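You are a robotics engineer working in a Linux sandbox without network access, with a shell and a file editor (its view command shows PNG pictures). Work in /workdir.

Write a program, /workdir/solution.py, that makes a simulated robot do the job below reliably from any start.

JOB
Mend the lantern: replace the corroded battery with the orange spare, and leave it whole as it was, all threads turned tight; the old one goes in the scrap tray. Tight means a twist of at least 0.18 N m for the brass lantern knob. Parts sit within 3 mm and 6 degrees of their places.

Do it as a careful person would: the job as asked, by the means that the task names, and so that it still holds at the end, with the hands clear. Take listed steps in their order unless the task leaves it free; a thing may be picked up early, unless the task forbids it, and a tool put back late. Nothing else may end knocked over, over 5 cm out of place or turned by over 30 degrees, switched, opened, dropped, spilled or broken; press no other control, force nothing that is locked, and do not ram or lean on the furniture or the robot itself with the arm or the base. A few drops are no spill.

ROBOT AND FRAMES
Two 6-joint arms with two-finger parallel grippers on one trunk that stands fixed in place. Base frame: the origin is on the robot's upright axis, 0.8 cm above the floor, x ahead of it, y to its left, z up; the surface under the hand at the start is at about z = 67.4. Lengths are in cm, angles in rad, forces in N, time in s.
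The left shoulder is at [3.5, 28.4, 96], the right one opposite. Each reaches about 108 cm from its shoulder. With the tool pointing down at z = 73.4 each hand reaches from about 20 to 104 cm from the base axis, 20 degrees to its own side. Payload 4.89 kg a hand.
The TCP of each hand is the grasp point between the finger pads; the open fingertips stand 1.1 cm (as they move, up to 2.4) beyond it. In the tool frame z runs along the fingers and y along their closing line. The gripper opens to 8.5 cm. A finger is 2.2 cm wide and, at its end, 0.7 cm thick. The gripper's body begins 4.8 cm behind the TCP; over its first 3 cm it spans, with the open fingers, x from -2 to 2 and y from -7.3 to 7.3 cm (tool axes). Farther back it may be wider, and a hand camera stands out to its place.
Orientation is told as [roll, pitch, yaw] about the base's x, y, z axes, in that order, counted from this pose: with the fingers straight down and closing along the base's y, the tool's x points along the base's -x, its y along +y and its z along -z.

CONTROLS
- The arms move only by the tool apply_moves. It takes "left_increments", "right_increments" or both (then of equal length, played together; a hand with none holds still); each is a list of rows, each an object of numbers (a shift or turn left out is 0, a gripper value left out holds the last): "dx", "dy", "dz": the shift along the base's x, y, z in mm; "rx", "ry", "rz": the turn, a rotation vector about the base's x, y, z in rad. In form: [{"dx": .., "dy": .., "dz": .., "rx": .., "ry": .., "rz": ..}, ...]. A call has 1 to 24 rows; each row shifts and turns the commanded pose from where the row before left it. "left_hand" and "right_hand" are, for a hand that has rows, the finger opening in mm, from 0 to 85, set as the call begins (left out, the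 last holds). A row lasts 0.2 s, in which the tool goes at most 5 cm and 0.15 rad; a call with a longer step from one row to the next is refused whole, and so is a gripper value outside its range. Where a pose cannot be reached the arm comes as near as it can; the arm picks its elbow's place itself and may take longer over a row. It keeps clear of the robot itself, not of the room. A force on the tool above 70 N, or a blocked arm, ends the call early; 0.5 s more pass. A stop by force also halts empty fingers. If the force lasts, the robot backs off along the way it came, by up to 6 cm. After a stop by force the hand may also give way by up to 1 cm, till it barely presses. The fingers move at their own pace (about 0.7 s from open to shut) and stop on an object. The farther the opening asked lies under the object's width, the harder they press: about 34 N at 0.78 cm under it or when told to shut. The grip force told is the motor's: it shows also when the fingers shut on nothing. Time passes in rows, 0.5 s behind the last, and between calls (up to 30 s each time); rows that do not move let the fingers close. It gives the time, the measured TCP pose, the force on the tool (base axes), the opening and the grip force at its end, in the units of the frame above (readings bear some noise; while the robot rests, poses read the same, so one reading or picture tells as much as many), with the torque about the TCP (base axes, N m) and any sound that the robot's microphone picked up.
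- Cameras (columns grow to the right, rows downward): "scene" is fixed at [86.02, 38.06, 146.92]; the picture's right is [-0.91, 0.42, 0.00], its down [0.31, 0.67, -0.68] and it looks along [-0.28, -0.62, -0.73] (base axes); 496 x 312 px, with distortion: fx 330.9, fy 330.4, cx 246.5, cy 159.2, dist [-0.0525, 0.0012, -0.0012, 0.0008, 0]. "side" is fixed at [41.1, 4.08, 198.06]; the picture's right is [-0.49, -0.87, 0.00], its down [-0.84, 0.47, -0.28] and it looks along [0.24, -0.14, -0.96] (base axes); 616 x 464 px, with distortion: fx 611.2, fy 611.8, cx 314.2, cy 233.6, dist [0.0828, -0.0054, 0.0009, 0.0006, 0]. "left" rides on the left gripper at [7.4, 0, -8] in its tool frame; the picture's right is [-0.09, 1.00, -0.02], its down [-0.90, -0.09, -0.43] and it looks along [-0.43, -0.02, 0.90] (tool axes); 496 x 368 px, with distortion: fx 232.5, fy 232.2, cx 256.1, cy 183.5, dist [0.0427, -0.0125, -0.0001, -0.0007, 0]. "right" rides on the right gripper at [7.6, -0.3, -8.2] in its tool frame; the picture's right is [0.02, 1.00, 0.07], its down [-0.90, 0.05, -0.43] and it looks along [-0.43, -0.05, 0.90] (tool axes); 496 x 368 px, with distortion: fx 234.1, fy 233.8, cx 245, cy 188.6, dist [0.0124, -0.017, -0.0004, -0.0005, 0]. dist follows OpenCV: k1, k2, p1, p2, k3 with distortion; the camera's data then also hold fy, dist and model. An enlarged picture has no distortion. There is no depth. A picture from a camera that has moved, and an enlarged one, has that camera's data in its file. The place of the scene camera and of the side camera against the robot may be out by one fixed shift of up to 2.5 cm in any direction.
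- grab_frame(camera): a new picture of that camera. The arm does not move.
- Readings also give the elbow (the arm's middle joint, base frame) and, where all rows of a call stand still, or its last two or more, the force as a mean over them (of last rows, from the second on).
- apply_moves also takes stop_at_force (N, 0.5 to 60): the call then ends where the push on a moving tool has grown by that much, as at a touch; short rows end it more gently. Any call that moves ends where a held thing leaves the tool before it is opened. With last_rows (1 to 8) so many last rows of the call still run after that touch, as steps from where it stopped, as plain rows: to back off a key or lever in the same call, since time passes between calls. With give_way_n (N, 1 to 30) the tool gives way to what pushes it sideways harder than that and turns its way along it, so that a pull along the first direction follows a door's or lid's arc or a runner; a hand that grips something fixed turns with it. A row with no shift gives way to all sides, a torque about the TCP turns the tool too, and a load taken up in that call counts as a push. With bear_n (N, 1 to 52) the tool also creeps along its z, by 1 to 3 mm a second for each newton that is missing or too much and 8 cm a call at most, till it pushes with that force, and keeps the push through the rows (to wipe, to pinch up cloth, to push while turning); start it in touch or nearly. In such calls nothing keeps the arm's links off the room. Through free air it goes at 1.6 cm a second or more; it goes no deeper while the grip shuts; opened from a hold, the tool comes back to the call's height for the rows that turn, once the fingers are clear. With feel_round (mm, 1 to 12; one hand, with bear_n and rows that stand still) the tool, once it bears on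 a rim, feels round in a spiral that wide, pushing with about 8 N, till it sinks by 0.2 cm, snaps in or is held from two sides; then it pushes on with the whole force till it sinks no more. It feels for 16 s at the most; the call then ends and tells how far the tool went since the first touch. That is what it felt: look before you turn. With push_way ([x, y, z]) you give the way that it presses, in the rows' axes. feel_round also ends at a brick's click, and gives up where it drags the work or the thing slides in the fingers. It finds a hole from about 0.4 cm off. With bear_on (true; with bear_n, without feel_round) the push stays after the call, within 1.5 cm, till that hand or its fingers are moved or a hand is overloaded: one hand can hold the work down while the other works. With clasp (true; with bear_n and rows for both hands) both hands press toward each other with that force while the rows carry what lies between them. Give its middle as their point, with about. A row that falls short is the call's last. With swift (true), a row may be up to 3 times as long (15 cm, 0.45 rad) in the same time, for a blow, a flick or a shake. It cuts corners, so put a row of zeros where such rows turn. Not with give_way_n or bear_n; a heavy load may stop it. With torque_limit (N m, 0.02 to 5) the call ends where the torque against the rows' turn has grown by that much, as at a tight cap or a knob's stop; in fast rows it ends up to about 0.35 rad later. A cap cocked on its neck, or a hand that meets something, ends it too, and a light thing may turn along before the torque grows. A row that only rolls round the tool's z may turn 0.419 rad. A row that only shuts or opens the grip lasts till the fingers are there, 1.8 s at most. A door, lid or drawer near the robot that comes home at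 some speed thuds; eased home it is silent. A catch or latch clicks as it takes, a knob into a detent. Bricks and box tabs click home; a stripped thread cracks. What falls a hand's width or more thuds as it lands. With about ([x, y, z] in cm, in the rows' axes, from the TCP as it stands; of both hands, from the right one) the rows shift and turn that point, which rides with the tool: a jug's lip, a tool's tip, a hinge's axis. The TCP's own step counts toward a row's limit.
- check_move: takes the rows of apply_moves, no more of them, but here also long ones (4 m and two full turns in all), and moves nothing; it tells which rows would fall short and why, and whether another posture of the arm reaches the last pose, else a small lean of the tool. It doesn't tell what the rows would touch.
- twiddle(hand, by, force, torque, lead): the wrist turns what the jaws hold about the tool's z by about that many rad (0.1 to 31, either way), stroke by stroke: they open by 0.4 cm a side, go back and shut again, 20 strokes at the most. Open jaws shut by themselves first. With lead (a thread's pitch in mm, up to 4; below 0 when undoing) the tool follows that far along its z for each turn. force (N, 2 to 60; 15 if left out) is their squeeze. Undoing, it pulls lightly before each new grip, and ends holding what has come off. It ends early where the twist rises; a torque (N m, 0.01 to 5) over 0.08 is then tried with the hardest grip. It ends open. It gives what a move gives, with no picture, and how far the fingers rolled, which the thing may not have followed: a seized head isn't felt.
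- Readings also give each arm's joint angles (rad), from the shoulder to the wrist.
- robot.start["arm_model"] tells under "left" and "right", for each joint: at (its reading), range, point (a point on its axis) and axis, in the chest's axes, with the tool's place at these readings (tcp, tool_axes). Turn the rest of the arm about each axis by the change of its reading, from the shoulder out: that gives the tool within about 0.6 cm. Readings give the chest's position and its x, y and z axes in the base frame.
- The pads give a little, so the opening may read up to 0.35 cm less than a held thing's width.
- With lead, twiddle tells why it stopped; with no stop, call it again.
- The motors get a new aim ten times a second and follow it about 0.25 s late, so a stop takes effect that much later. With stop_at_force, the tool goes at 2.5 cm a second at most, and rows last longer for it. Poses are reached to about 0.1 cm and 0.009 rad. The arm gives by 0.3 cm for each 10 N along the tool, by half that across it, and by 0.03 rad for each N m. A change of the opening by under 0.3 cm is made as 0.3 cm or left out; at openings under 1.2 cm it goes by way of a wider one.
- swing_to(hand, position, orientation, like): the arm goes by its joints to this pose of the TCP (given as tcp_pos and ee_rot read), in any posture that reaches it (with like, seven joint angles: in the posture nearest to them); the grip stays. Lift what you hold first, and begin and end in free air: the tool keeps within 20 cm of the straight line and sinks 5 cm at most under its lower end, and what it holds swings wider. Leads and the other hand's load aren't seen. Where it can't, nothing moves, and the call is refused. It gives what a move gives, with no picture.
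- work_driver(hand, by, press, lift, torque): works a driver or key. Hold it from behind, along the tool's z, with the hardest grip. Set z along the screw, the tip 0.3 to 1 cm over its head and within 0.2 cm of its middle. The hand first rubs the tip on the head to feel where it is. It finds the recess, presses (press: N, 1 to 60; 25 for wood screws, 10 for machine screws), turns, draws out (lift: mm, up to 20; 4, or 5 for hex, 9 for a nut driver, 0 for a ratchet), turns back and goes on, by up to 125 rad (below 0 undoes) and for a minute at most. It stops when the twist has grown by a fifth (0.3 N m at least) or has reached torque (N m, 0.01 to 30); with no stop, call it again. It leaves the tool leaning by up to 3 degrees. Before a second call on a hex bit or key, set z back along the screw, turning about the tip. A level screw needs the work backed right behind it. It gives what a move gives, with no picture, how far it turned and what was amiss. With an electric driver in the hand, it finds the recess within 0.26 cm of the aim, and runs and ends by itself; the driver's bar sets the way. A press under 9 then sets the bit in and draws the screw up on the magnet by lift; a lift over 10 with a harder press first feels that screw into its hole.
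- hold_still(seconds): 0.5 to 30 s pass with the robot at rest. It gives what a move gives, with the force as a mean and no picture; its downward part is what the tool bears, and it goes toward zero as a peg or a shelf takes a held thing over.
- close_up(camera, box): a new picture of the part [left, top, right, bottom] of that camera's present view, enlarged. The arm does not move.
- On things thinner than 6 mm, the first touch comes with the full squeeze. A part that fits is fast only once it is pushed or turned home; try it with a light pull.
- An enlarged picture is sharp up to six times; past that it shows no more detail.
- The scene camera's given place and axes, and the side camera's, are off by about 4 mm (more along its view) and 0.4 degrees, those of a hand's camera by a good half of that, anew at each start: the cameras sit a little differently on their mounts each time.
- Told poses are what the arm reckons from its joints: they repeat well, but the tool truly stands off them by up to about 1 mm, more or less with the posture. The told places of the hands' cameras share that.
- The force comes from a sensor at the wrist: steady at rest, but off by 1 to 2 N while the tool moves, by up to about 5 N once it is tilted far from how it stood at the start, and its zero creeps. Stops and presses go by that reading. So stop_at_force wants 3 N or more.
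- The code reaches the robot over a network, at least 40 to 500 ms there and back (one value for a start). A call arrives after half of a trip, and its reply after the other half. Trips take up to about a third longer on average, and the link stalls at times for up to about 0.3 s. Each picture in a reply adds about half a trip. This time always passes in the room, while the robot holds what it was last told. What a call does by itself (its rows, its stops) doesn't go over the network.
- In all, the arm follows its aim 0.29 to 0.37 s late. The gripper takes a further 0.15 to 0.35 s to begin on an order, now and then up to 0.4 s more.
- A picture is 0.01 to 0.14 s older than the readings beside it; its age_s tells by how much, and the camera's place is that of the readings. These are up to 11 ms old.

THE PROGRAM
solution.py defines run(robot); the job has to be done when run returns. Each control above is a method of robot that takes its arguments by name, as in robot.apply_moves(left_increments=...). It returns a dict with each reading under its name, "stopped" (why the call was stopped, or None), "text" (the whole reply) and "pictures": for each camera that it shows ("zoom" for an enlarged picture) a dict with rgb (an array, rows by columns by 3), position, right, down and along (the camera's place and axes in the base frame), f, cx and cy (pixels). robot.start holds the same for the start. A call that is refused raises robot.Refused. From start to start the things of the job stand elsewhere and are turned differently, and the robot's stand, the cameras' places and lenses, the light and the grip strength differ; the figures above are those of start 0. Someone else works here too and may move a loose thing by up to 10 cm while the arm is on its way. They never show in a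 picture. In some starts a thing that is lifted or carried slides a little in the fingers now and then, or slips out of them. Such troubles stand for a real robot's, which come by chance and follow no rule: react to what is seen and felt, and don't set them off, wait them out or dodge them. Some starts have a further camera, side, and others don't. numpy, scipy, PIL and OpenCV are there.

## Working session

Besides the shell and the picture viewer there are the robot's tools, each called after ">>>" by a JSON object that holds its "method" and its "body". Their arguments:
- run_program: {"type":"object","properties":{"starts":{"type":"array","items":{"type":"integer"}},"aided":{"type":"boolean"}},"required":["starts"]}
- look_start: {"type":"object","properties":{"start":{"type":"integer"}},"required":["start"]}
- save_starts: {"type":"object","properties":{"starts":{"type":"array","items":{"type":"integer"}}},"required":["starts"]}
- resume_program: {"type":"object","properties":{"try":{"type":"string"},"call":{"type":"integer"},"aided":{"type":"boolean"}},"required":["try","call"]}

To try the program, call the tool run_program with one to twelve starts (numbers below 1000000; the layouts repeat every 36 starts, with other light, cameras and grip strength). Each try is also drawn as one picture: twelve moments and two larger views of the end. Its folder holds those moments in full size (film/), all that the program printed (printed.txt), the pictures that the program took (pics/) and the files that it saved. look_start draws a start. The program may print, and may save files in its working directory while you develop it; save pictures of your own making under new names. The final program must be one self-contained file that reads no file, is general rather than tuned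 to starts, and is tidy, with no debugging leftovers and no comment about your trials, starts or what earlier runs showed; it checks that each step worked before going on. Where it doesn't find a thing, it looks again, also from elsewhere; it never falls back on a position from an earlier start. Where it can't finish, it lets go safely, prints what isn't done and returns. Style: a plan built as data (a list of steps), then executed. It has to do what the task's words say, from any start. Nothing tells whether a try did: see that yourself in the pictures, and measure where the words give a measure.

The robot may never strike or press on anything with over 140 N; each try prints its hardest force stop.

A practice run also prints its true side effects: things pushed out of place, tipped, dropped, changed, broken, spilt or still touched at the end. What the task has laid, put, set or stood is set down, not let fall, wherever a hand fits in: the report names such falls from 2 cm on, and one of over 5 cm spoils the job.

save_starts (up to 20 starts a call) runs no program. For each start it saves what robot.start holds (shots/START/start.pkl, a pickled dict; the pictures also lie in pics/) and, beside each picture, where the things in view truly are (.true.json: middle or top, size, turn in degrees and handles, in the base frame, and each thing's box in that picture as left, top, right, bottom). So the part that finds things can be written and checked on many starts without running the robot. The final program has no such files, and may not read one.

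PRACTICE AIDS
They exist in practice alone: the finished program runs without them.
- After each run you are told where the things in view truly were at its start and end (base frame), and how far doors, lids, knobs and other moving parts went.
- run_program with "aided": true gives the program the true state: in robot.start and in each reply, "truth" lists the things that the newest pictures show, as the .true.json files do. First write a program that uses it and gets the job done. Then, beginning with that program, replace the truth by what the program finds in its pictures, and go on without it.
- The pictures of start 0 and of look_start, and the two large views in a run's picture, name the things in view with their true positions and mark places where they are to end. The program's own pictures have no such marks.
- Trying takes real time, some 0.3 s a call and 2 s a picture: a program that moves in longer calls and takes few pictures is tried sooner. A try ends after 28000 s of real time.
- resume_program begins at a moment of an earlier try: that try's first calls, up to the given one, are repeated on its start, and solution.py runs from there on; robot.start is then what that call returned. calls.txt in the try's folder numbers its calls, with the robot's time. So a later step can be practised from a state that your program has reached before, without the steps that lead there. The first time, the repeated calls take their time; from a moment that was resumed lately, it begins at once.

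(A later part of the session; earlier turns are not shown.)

```bash
cd /workdir && sed -n 420,900p job.py
```

```text
        arm.play(arm.rows_to(at_height(arm.aim, max(arm.aim[2], self.travel_height)), pace=2.0), arm.opening + gap)

    def lower(self, point, yaw, lean):
        """Carries the held part over and lowers it till it touches. Tells how far above the point it stopped."""
        arm = self.arm
        self.travel(point, yaw, lean)
        arm.go(point + 3.0 * UP, pace=2.0)
        touched = arm.feel_down(point[2] + 1.0, force=6.0, pace=0.5) or arm.feel_down(point[2] - 1.5, 3.0, 0.15)
        if not self.still_holding():
            raise Trouble(f"the {self.held.name} has slipped out")
        return arm.position[2] - point[2] if touched else -np.inf

    def set_down(self, shared=False):
        """Stands the held part on a free spot; one that was upside down is laid on its side."""
        part, spot = self.held, self.free_spot(shared)
        lying = abs(self.upright_lean) > np.pi / 2
        lean = RIGHTING_LEAN - np.pi / 2 if lying else self.upright_lean
        stance = spot is not None and self.stance(
            self.arm, lambda yaw, lean: spot - self.carried(np.zeros(3), attitude(yaw, lean)).underside, [lean])
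        if not stance:
            raise Trouble(f"there is no room for the {part.name}")
        if abs(self.lower(*stance)) > 1.3:
            self.bad_spots.append(spot)
            raise Trouble(f"the {part.name} did not meet the table")
        body = self.carried(self.arm.position, self.arm.axes)
        part.body = body.resting(at_height(body.middle, spot[2]), lying * np.pi / 2, np.arctan2(*body.axis[1::-1]))
        part.rest_yaw = self.arm.yaw if not lean and not shared else None
        self.let_go()

    def recover(self):
        """After trouble, frees the hand: sets down what it holds, or notes where that was lost."""
        if not self.arm:
            return
        self.arm.play(still(3))
        if self.held and self.still_holding():
            self.set_down(shared=self.arm is not self.worker)
            return
        if self.held:
            part, place = self.held, self.carried(self.arm.position, self.arm.axes).base
            part.body = self.hold.resting(at_height(place, self.lantern.base[2]))
            part.seated = bool(apart(place, self.lantern.base) < 2.0)
        self.let_go()

    # ------------------------------------------------------------ the steps of the repair

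    def knob_grip(self):
        """The TCP at which the fingers hold the screwed-down knob and just clear the hood."""
        return self.lantern.base + (HOOD_TOP * self.lantern.scale[2] + 0.5 + tip_reach(2.2)) * UP

    def unscrew(self, knob):
        """Undoes the knob stroke by stroke till a light pull lifts it; a push keeps the lantern from turning."""
        self.use(self.worker)
        arm = self.arm
        bearing = arm.bearing(self.lantern.base)
        self.find_foot(bearing - STROKE)
        grip = self.knob_grip()
        arm.go(grip + 2.0 * UP, opening=3.3, pace=2.0)
        if arm.feel_down(grip[2], force=5.0, pace=0.5):
            raise Trouble("the fingers met something on their way to the knob")
        arm.trim()
        arm.play(still(3))
        idle = arm.force[2]
        for stroke in range(14):
            press = 1.0 if stroke == 0 else 0.3
            arm.play(arm.rows_to(grip - press * UP) + still(1) + arm.rows_to(yaw=bearing + STROKE), opening=0.0)
            if abs(arm.opening - 2 * self.seat(knob).radius) > 0.35:
                raise Trouble("the fingers missed the knob")
            level = at_height(grip, arm.position[2])
            for pull in (0.25, 0.55):
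                arm.play(arm.rows_to(level + pull * UP) + still(2))
                if arm.force[2] - idle < -2.0:
                    break
            else:
                body = self.seat(knob)
                self.note_held(knob, replace(body, base=body.base + (arm.position[2] - level[2]) * UP))
                return
            arm.go(level)
            grip = grip + 0.08 * UP
            arm.play(arm.rows_to(yaw=bearing - STROKE) + arm.rows_to(grip), opening=3.2)
        raise Trouble("the knob does not come off")

    def put_aside(self, part):
        self.take(part)
        self.set_down()

    def sight_tray(self):
        """Looks at the tray from beside it, clear of the fingers. Tells whether a cell lies in it."""
        bearing = self.arm.bearing(self.tray)
        for turn, size in ((1.57, 24.0), (-1.57, 44.0), (0.0, 50.0)):
            view = self.look_at(self.tray, size, bearing + turn, height=26.0, shift=-10 * heading(bearing))
            found = self.table.find_tray([view])
            if found:
                self.tray = found[0]
                return found[1] > 2.5
        raise Trouble("the scrap tray is not in sight")

    def tray_stance(self):
        """The stance that rests the held cell aslant in the tray, so that it comes to lie in the middle."""
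        def tcp_for(yaw, lean):
            cell = self.carried(np.zeros(3), attitude(yaw, lean))
            return at_height(self.tray, self.lantern.base[2] + 0.35) - cell.underside

        bearing = self.arm.bearing(self.tray)
        outward = bearing + np.copysign(STROKE - 0.05, self.arm.yaw - bearing)
        return self.stance(self.arm, tcp_for, [self.upright_lean - TRAY_TILT], outward)

    def scrap(self, cell):
        if cell.seated or not self.sight_tray():
            self.take(cell)
            if self.tray_stance():
                self.sight_tray()
            if not self.tray_stance():
                self.set_down(shared=True)
                self.take(cell, self.helper)
                self.sight_tray()
            stance = self.tray_stance()
            if not stance or abs(self.lower(*stance)) > 1.0:
                raise Trouble("the tray's floor was not reached")
            cell.body = self.hold.resting(self.tray)
            self.let_go(gap=1.8)
            if not self.sight_tray():
                raise Trouble(f"the {cell.name} is not in the tray")
        cell.body = None

    def refit(self, part):
        """Sets the part on its seat, trying a little to each side where it doesn't sink home."""
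        self.take(part)
        self.sight_seat(part)
        arm, seat = self.arm, self.seat(part).base
        stance = self.stance(arm, lambda yaw, lean: seat - attitude(yaw, lean) @ self.hold.base, [self.upright_lean],
                             part.seat_yaw, self.seat_yaws(part), self.standing()[1:])
        if not stance or not self.still_holding():
            raise Trouble(f"the {part.name} is not held so that it can be fitted")
        home, entry = stance[0], part.entry * self.lantern.scale[2]
        self.travel(*stance)
        for x, y in ((0, 0), (1, 0), (-1, 0), (0, 1), (0, -1), (2, 0), (-2, 0)):
            arm.go(home + attitude(arm.yaw) @ [0.15 * x, 0.15 * y, -entry - 0.9], pace=2.0)
            arm.trim(self.hold.base)
            if self.sink(home[2], slack=min(0.6 * entry, 0.5)):
                break
        else:
            raise Trouble(f"the {part.name} does not go home")
        part.seated = True
        self.let_go(gap=1.0)
        if not self.seen_seated(part):
            raise Trouble(f"the {part.name} is not seen on its seat")

    def sink(self, z, slack):
        """Pushes lightly down, past a brief snag too. Tells whether the TCP came to rest near the height z."""
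        arm = self.arm
        for _ in range(3):
            before = arm.position[2]
            arm.feel_down(z - 1.0, force=6.0, pace=0.25)
            if arm.position[2] < z + slack or arm.position[2] > before - 0.1:
                break
        return arm.position[2] < z + slack

    def screw_down(self, knob):
        """Runs the knob down its thread stroke by stroke, and tightens it where it begins to bind."""
        if not knob.seated:
            self.refit(knob)
        arm, lowest = self.arm, self.knob_grip()
        bearing = arm.bearing(lowest)
        grip = lowest + 0.5 * UP
        self.travel(grip, bearing + STROKE)
        arm.go(grip, opening=3.2, pace=1.0)
        arm.trim()
        for _ in range(16):
            arm.go(grip - 0.5 * UP, opening=0.0)
            binds = arm.play(arm.rows_to(yaw=bearing - STROKE, turn_pace=0.25), torque_limit=0.08)
            arm.go(at_height(arm.aim, arm.position[2]))
            grip = at_height(lowest, max(arm.position[2], lowest[2]))
            arm.play(arm.rows_to(grip) + arm.rows_to(yaw=bearing + STROKE), opening=3.2)
            if binds and self.tighten(grip):
                self.let_go()
                return
        raise Trouble("the knob does not get tight")

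    def tighten(self, grip):
        """Presses the lantern onto the table and turns the knob in small steps. Tells whether it got tight."""
        arm = self.arm
        arm.trim()
        idle_twists = []
        for _ in range(3):
            arm.play(still(2))
            idle_twists.append(arm.twist)
        idle, first_yaw, press, twists = arm.force, arm.yaw, 38.0, []
        arm.play(arm.rows_to(grip - 1.2 * UP, pace=0.3) + still(2), opening=0.0)
        while len(twists) < 20 and arm.position[2] > self.knob_grip()[2] - 0.35:
            ease = np.clip((arm.force - idle - press * UP) * ARM_GIVE, -0.9, 0.3)
            arm.play(arm.rows_to(arm.aim + ease, pace=0.3) + arm.rows_to(yaw=arm.yaw - 0.13) + still(3))
            twists.append(arm.twist - np.mean(idle_twists))
            stalled = len(twists) > 3 and twists[-1] + twists[-2] < twists[-3] + twists[-4] + 0.03
            if np.mean(twists[-2:]) > (TWIST_ENOUGH if stalled else TWIST_AIM) or stalled and twists[-1] < 0.1:
                break
            if stalled:
                press = 55.0
        arm.go(at_height(arm.aim, arm.position[2]), pace=0.3)
        tight = len(twists) > 0 and np.mean(twists[-2:]) > TWIST_ENOUGH
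        if not tight:
            arm.play(arm.rows_to(grip) + arm.rows_to(yaw=first_yaw), opening=3.2)
        return tight

    def inspect(self):
        """Looks from low down whether the lantern is whole, with the knob down on the hood."""
        bearing = self.arm.bearing(self.lantern.base)
        view = self.look_at(self.lantern.middle, 15.0, bearing, shift=-4 * heading(bearing))
        likeness, lantern = self.lantern.best_near(view, 1.0)
        knob = replace(lantern, drums=LANTERN[-1:])
        if likeness < 0.35 or knob.best_near(view, 0.15)[0] < 0.3:
            raise Trouble("the lantern does not look whole")


# ---------------------------------------------------------------- the plan

PLAN = [
    ("find the table, the lantern and the tray", Job.survey, None),
    ("measure the lantern", Job.measure_lantern, None),
    ("find the spare", Job.find_spare, None),
    ("unscrew the knob", Job.unscrew, "knob"),
    ("put the knob aside", Job.put_aside, "knob"),
    ("put the hood aside", Job.put_aside, "hood"),
    ("put the globe aside", Job.put_aside, "globe"),
    ("lay the old battery in the scrap tray", Job.scrap, "old battery"),
    ("put the spare in", Job.refit, "spare"),
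    ("put the globe back", Job.refit, "globe"),
    ("put the hood back", Job.refit, "hood"),
    ("set the knob on the rod", Job.refit, "knob"),
    ("screw the knob tight", Job.screw_down, "knob"),
    ("check that the lantern is whole", Job.inspect, None),
    ("take the hands away", Job.stand_clear, None),
]
TRIES = 4


def attempt(action, on_trouble):
    """Tries an action a few times. Tells whether it worked in the end."""
    for _ in range(TRIES):
        try:
            action()
            return True
        except Trouble as trouble:
            print(f"Trouble: {trouble}")
            if not on_trouble():
                break
    return False


def run(robot):
    job = Job(robot)

    def free_hand():
        return attempt(job.recover, lambda: True)

    for number, (_, step, name) in enumerate(PLAN):
        arguments = [job.parts[name]] if name else []
        if not attempt(lambda: step(job, *arguments), free_hand):
            attempt(job.stand_clear, lambda: True)
            print("Not done: " + "; ".join(what for what, _, _ in PLAN[number:]) + ".")
            return
    print("The lantern is mended.")
```

>>> {"method": "run_program", "body": {"starts": [0,1,2,4], "aided": true}}

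```text
start 0: the program ran to its end; ended at 381 s after 161 calls; force stops 0; side effects: none; picture: runs/013_start0/film.png
truly, at the start (base frame, cm): cast lantern foot middle [84.7, -14.9, 72.9], turned -37.0 degrees; clear lantern globe middle [84.7, -14.9, 72.2], turned -37.0 degrees; solar lantern hood middle [84.7, -14.9, 76.1], turned -37.0 degrees; orange spare middle [79.1, 9.1, 71.0], turned 138.0 degrees; brass lantern knob middle [84.7, -14.9, 78.1], turned 175.0 degrees; corroded battery middle [83.7, -14.2, 72.5], turned -37.0 degrees; scrap top [80.3, -36.1, 67.8], turned -107.0 degrees; spare cell holder middle [80.9, 8.6, 68.7], turned -120.0 degrees; scrap tray middle [80.3, -36.1, 68.5], turned -107.0 degrees
truly, at the end (base frame, cm): cast lantern foot middle [84.7, -14.9, 72.9], turned -36.0 degrees; clear lantern globe middle [76.0, -9.0, 70.8], turned -30.0 degrees; solar lantern hood middle [88.0, -25.1, 68.5], turned -68.0 degrees; orange spare middle [79.1, 9.1, 71.0], turned 138.0 degrees; brass lantern knob middle [79.6, -24.0, 68.3], turned 128.0 degrees; corroded battery middle [83.8, -14.2, 72.5], turned -36.0 degrees; scrap top [80.3, -36.1, 67.8], turned -107.0 degrees
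truly, parts that move: tachometer button slides from 0 (shut) to 2 (open) mm: -0 at the start, -0 to -0 on the way, -0 at the end; tester jaw slides from 9 (shut) to 0 (open) mm: 0 at the start, 0 to 0 on the way, 0 at the end; light meter power button slides from 0 (shut) to 2 (open) mm: -0 at the start, -0 to -0 on the way, -0 at the end; flashlight button slides from 0 (shut) to 2 (open) mm: -0 at the start, -0 to -0 on the way, -0 at the end
Trouble: the old battery cannot be got at
Trouble: the fingers missed the old battery
Trouble: the fingers missed the old battery
Trouble: the fingers missed the old battery
Not done: lay the old battery in the scrap tray; put the spare in; put the globe back; put the hood back; set the knob on the rod; screw the knob tight; check that the lantern is whole; take the hands away.

start 1: the program ran to its end; ended at 569 s after 237 calls; force stops 0; side effects: none; picture: runs/013_start1/film.png
truly, at the start (base frame, cm): cast lantern foot middle [78.2, -23.3, 73.6], turned -148.0 degrees; clear lantern globe middle [78.2, -23.3, 72.9], turned -148.0 degrees; solar lantern hood middle [78.2, -23.3, 76.7], turned -148.0 degrees; orange spare middle [80.6, 2.9, 71.8], turned -107.0 degrees; brass lantern knob middle [78.2, -23.3, 78.7], turned -100.0 degrees; corroded battery middle [79.2, -22.6, 73.2], turned -148.0 degrees; scrap top [74.8, -46.3, 68.6], turned -104.0 degrees; spare cell holder middle [79.3, 5.4, 69.5], turned -92.0 degrees; scrap tray middle [74.8, -46.3, 69.3], turned -104.0 degrees
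truly, at the end (base frame, cm): cast lantern foot middle [78.1, -23.4, 73.6], turned -149.0 degrees; clear lantern globe middle [78.2, -23.4, 72.9], turned -150.0 degrees; solar lantern hood middle [78.2, -23.4, 76.7], turned -150.0 degrees; orange spare middle [79.2, -22.7, 73.2], turned 82.0 degrees; brass lantern knob middle [78.1, -23.4, 78.6], turned 122.0 degrees; corroded battery middle [75.0, -46.4, 69.3], turned 52.0 degrees; scrap top [74.8, -46.3, 68.6], turned -104.0 degrees; scrap tray middle [74.8, -46.3, 69.3], turned -104.0 degrees
truly, parts that move: tachometer button slides from 0 (shut) to 2 (open) mm: -0 at the start, -0 to -0 on the way, -0 at the end; copper pickup ring turns from -20 (shut) to 20 (open) degrees: 0.5 at the start, 0.5 to 0.5 on the way, 0.5 at the end; tester jaw slides from 9 (shut) to 0 (open) mm: 0 at the start, 0 to 0 on the way, 0 at the end; light meter power button slides from 0 (shut) to 2 (open) mm: -0 at the start, -0 to -0 on the way, -0 at the end; flashlight button slides from 0 (shut) to 2 (open) mm: -0 at the start, -0 to -0 on the way, -0 at the end
The lantern is mended.

start 2: the program ran to its end; ended at 317 s after 157 calls; force stops 0; side effects: none; picture: runs/013_start2/film.png
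truly, at the start (base frame, cm): cast lantern foot middle [81.4, 5.7, 75.9], turned -87.0 degrees; clear lantern globe middle [81.4, 5.7, 75.2], turned -87.0 degrees; solar lantern hood middle [81.4, 5.7, 78.9], turned -87.0 degrees; orange spare middle [87.8, 23.3, 74.1], turned -80.0 degrees; brass lantern knob middle [81.4, 5.7, 80.8], turned -87.0 degrees; corroded battery middle [81.4, 7.0, 75.5], turned -87.0 degrees; scrap top [88.9, -26.4, 71.1], turned -97.0 degrees; scrap tray middle [88.9, -26.4, 71.8], turned -97.0 degrees; battery tester middle [103.5, -32.5, 72.0], turned -81.0 degrees; tester jaw middle [105.3, -34.9, 72.9], slid to 0.0 (shut 0.8, open 0.0)
truly, at the end (base frame, cm): cast lantern foot middle [81.5, 5.7, 75.9], turned -87.0 degrees; clear lantern globe middle [77.6, -11.4, 73.9], turned -99.0 degrees; solar lantern hood middle [80.1, 17.1, 71.7], turned -96.0 degrees; orange spare middle [87.8, 23.3, 74.1], turned -80.0 degrees; brass lantern knob middle [88.0, 14.1, 71.6], turned -164.0 degrees; corroded battery middle [81.5, 7.0, 75.5], turned -87.0 degrees; scrap top [88.9, -26.4, 71.1], turned -97.0 degrees
truly, parts that move: tester jaw slides from 8 (shut) to 0 (open) mm: 0 at the start, 0 to 0 on the way, 0 at the end; light meter power button slides from 0 (shut) to 2 (open) mm: -0 at the start, -0 to -0 on the way, -0 at the end; tachometer button slides from 0 (shut) to 2 (open) mm: -0 at the start, -0 to -0 on the way, -0 at the end; copper pickup ring turns from -20 (shut) to 20 (open) degrees: 0.7 at the start, 0.7 to 0.7 on the way, 0.7 at the end
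Trouble: the fingers missed the old battery
Trouble: the fingers missed the old battery
Trouble: the fingers missed the old battery
Trouble: the fingers missed the old battery
Not done: lay the old battery in the scrap tray; put the spare in; put the globe back; put the hood back; set the knob on the rod; screw the knob tight; check that the lantern is whole; take the hands away.

start 4: the program ran to its end; ended at 423 s after 201 calls; force stops 0; side effects: none; picture: runs/013_start4/film.png
truly, at the start (base frame, cm): cast lantern foot middle [92.3, 20.8, 69.0], turned -15.0 degrees; clear lantern globe middle [92.3, 20.8, 68.3], turned -15.0 degrees; solar lantern hood middle [92.3, 20.8, 71.8], turned -15.0 degrees; orange spare middle [90.0, 37.9, 67.2], turned 27.0 degrees; brass lantern knob middle [92.3, 20.8, 73.8], turned 91.0 degrees; corroded battery middle [91.1, 21.2, 68.6], turned -15.0 degrees; scrap top [95.0, 2.0, 64.3], turned -77.0 degrees; spare cell holder middle [88.0, 40.9, 65.1], turned -87.0 degrees
truly, at the end (base frame, cm): cast lantern foot middle [92.3, 20.8, 69.0], turned -13.0 degrees; clear lantern globe middle [82.5, 17.0, 67.0], turned -17.0 degrees; solar lantern hood middle [86.6, 30.0, 64.9], turned -15.0 degrees; orange spare middle [90.0, 37.9, 67.2], turned 27.0 degrees; brass lantern knob middle [95.0, 31.0, 64.8], turned 35.0 degrees; corroded battery middle [91.1, 21.0, 68.6], turned -13.0 degrees; scrap top [95.0, 2.0, 64.3], turned -77.0 degrees
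truly, parts that move: tachometer button slides from 0 (shut) to 2 (open) mm: -0 at the start, -0 to -0 on the way, -0 at the end; copper pickup ring turns from -20 (shut) to 20 (open) degrees: -0 at the start, -0 to -0 on the way, -0 at the end; tester jaw slides from 9 (shut) to 0 (open) mm: 0 at the start, 0 to 0 on the way, 0 at the end
Trouble: the old battery cannot be got at
Trouble: the fingers missed the old battery
Trouble: the fingers missed the old battery
Trouble: the fingers missed the old battery
Not done: lay the old battery in the scrap tray; put the spare in; put the globe back; put the hood back; set the knob on the rod; screw the knob tight; check that the lantern is whole; take the hands away.
```

```bash
cd /workdir && awk '/^> scrap/{f=1} f' runs/013_start0/log.txt | cut -c1-230 | head -70; echo; awk '/^> scrap/{f=1} f' runs/013_start2/log.txt | cut -c1-230 | head -40
```

```text
> scrap old battery
 > take old battery
  > seen_seated old battery
   > find_foot 0.17
    . 96 241.7 r [84.78, -14.86, 82.57] [0.005, 0.166] F [-0.3, -0.2, -0.1] T 0.0 w 8.53
    < best_near v18 1.50 = (0.60,B[ 84.76 -14.86  67.42])
   < find_foot = v18
   < best_near v18 0.25 = (0.39,B[ 83.74 -14.14  70.02])
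   > find_foot -0.63
    . 98 244.2 r [84.78, -14.85, 82.57] [0.003, -0.628] F [-0.6, 0.3, 0.1] T -0.01 w 8.53
    < best_near v19 1.50 = (0.59,B[ 84.74 -14.85  67.42])
   < find_foot = v19
   < best_near v19 0.25 = (0.39,B[ 83.74 -14.13  70.02])
   < best_near v19 0.25 = (0.24,B[ 83.67 -14.13  70.02])
  < seen_seated = False
  > search old battery
   . 100 247.2 r [83.75, -14.16, 89.55] [-0.002, 0.176] F [0.0, 0.0, -0.1] T -0.02 w 8.53
   likely (0.32,B[ 84.79 -13.98  72.32][ 0.  0. -1.])
   > confirm old battery (B[ 84.79 -13.98  72.32][ 0.  0. -1.],B[ 84.79 -13.98  73.52][ 0.  0. -1.])
    . 102 253.0 r [84.85, -14.0, 82.57] [0.002, -0.522] F [-0.1, 0.0, 0.1] T 0.0 w 8.53
    . 104 255.6 r [84.84, -14.01, 82.59] [0.0, 0.876] F [-0.3, -0.4, 0.1] T -0.01 w 8.53
    < best_near v21 1.50 = (0.27,B[ 84.67 -14.54  72.32][ 0.  0. -1.])
    < best_near v22 1.50 = (0.31,B[ 85.27 -14.94  72.32][ 0.  0. -1.])
    < best_near v21 1.50 = (0.31,B[ 83.43 -13.94  73.52][ 0.  0. -1.])
    < best_near v22 1.50 = (0.33,B[ 83.99 -13.64  73.52][ 0.  0. -1.])
   < confirm = True
  !! take the old battery cannot be got at
 !! scrap the old battery cannot be got at
> recover
 . 106 258.5 r [84.85, -14.0, 82.59] [0.0, 0.874] F [-0.2, 0.0, 0.2] T -0.02 w 8.53
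 . 107 260.0 r [84.85, -14.01, 82.59] [0.0, 0.874] F [-0.2, 0.2, 0.1] T -0.02 w 8.53
> scrap old battery
 > sight_tray
  . 108 263.6 r [70.32, -35.01, 93.51] [0.0, 1.468] F [-0.3, 0.3, 0.0] T -0.01 w 8.53
  < find_tray (v23) = ([ 80.5 -36.   67.5],0.00)
 < sight_tray = False
 > take old battery
  > confirm old battery (B[ 83.93 -13.69  73.52][ 0.  0. -1.]) None
   . 110 269.1 r [83.92, -13.68, 82.58] [0.002, -0.519] F [-0.6, -0.2, 0.0] T 0.01 w 8.53
   . 112 271.7 r [83.92, -13.68, 82.58] [0.002, 0.878] F [-0.1, -0.3, 0.2] T -0.01 w 8.53
   < best_near v24 1.50 = (0.30,B[ 83.45 -13.93  73.52][ 0.  0. -1.])
   < best_near v25 1.50 = (0.32,B[ 84.13 -13.61  73.52][ 0.  0. -1.])
  < confirm = False
  > search old battery
   . 114 274.9 r [83.89, -13.67, 89.56] [-0.002, 0.183] F [-0.2, 0.0, -0.3] T -0.01 w 8.53
   likely (0.34,B[ 84.83 -13.99  72.32][ 0.  0. -1.])
   > confirm old battery (B[ 84.83 -13.99  72.32][ 0.  0. -1.],B[ 84.83 -13.99  73.52][ 0.  0. -1.])
    . 116 281.2 r [84.83, -14.01, 82.56] [0.0, -0.522] F [-0.1, -0.2, 0.2] T 0.0 w 8.53
    . 118 283.8 r [84.83, -14.0, 82.58] [-0.002, 0.874] F [-0.2, -0.4, 0.3] T 0.01 w 8.53
    < best_near v27 1.50 = (0.26,B[ 84.87 -13.27  72.32][ 0.  0. -1.])
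    < best_near v28 1.50 = (0.32,B[ 84.23 -13.15  72.32][ 0.  0. -1.])
    < best_near v27 1.50 = (0.30,B[ 83.43 -13.92  73.52][ 0.  0. -1.])
    < best_near v28 1.50 = (0.33,B[ 84.18 -13.27  73.52][ 0.  0. -1.])
   < confirm = False
   likely (0.29,B[ 85.67 -24.79  68.05][0.21 0.98 0.  ])
   > confirm old battery (B[ 85.31 -24.68  68.05][0.35 0.94 0.  ],B[ 85.43 -24.72  68.05][0.31 0.95 0.  ],B[ 85.55 -24.76  68.05][0.26 0.97 0.  ],B[ 85.67 -24.79  68.05][0.21 0.98 0.  ])
    . 120 287.4 r [86.15, -22.39, 82.65] [-0.003, -0.625] F [-0.2, 0.6, 0.3] T -0.03 w 8.53
    . 122 290.0 r [86.15, -22.39, 82.62] [0.0, 0.771] F [-0.3, 0.1, -0.3] T -0.01 w 8.53
    < best_near v29 1.50 = (0.16,B[ 86.72 -25.36  68.05][0.35 0.94 0.  ])
    < best_near v30 1.50 = (0.15,B[ 86.62 -24.42  68.05][0.35 0.94 0.  ])
    < best_near v29 1.50 = (0.17,B[ 85.02 -26.17  68.05][0.31 0.95 0.  ])
    < best_near v30 1.50 = (0.15,B[ 86.65 -24.46  68.05][0.31 0.95 0.  ])
    < best_near v29 1.50 = (0.18,B[ 85.55 -24.85  68.05][0.26 0.97 0.  ])
    < best_near v30 1.50 = (0.14,B[ 86.33 -25.76  68.05][0.26 0.97 0.  ])
    < best_near v29 1.50 = (0.17,B[ 85.67 -24.88  68.05][0.21 0.98 0.  ])
    < best_near v30 1.50 = (0.17,B[ 86.41 -25.79  68.05][0.21 0.98 0.  ])
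    < best_near v29 1.50 = (0.16,B[ 85.79 -24.9   68.05][0.16 0.99 0.  ])
    < best_near v30 1.50 = (0.18,B[ 86.49 -25.77  68.05][0.16 0.99 0.  ])
    < best_near v29 1.50 = (0.16,B[ 86.09 -24.96  68.05][0.11 0.99 0.  ])
    < best_near v30 1.50 = (0.15,B[ 86.52 -25.79  68.05][0.11 0.99 0.  ])

> scrap old battery
 > take old battery
  > seen_seated old battery
   > find_foot -0.29
    . 95 208.2 l [81.53, 5.75, 85.35] [-0.002, -0.29] F [-0.2, -0.2, -0.6] T 0.0 w 8.52
    < best_near v18 1.50 = (0.58,B[81.5   5.7  70.78])
   < find_foot = v18
   < best_near v18 0.25 = (0.40,B[81.48  6.96 73.24])
   > find_foot -1.52
    . 97 210.3 l [81.53, 5.73, 85.34] [-0.002, -1.522] F [0.5, 0.2, 0.6] T 0.01 w 8.52
    < best_near v19 1.50 = (0.59,B[81.52  5.7  70.78])
   < find_foot = v19
   < best_near v19 0.25 = (0.37,B[81.42  6.99 73.24])
   < best_near v19 0.25 = (0.22,B[81.44  6.92 73.24])
  < seen_seated = False
  > search old battery
   . 99 212.8 l [81.49, 7.04, 92.71] [-0.002, -0.274] F [0.6, -0.4, 0.4] T 0.02 w 8.52
   likely (0.41,B[82.19  6.69 75.41][ 0.  0. -1.])
   > confirm old battery (B[82.19  6.69 75.41][ 0.  0. -1.],B[82.19  6.69 76.55][ 0.  0. -1.])
    . 101 218.1 l [82.22, 6.69, 85.35] [0.002, -0.983] F [0.4, -0.1, 0.0] T 0.02 w 8.52
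    . 103 219.9 l [82.22, 6.69, 85.36] [0.002, 0.426] F [1.2, -0.3, -0.9] T 0.0 w 8.52
    < best_near v21 1.50 = (0.24,B[82.19  5.86 75.41][ 0.  0. -1.])
    < best_near v22 1.50 = (0.34,B[82.59  7.73 75.41][ 0.  0. -1.])
    < best_near v21 1.50 = (0.28,B[81.25  7.33 76.55][ 0.  0. -1.])
    < best_near v22 1.50 = (0.30,B[81.85  7.26 76.55][ 0.  0. -1.])
   < confirm = False
   likely (0.31,B[72.33  1.06 71.43][ 0.05 -1.    0.  ])
   > confirm old battery (B[72.68  1.05 71.43][-0.1  -0.99  0.  ],B[72.56  1.06 71.43][-0.05 -1.    0.  ],B[72.45  1.06 71.43][-0. -1.  0.],B[72.33  1.06 71.43][ 0.05 -1.    0.  ])
    . 105 223.1 l [72.46, -1.25, 85.38] [-0.002, -1.11] F [0.4, -0.3, 0.1] T 0.01 w 8.52
    . 107 224.9 l [72.45, -1.25, 85.36] [0.0, 0.29] F [0.9, -0.4, 0.1] T 0.01 w 8.52
    < best_near v23 1.50 = (0.23,B[72.46  0.36 71.43][-0.1  -0.99  0.  ])
    < best_near v24 1.50 = (0.21,B[72.45  0.65 71.43][-0.1  -0.99  0.  ])
    < best_near v23 1.50 = (0.23,B[72.43  0.41 71.43][-0.05 -1.    0.  ])
    < best_near v24 1.50 = (0.28,B[72.34  0.66 71.43][-0.05 -1.    0.  ])
    < best_near v23 1.50 = (0.34,B[72.36  0.98 71.43][-0. -1.  0.])
    < best_near v24 1.50 = (0.35,B[72.18  0.66 71.43][-0. -1.  0.])
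    < best_near v23 1.50 = (0.19,B[72.16  2.09 71.43][ 0.05 -1.    0.  ])
    < best_near v24 1.50 = (0.22,B[72.15  0.57 71.43][ 0.05 -1.    0.  ])
    < best_near v23 1.50 = (0.16,B[72.04  1.05 71.43][ 0.1 -1.   0. ])
    < best_near v24 1.50 = (0.20,B[72.08  0.56 71.43][ 0.1 -1.   0. ])
```

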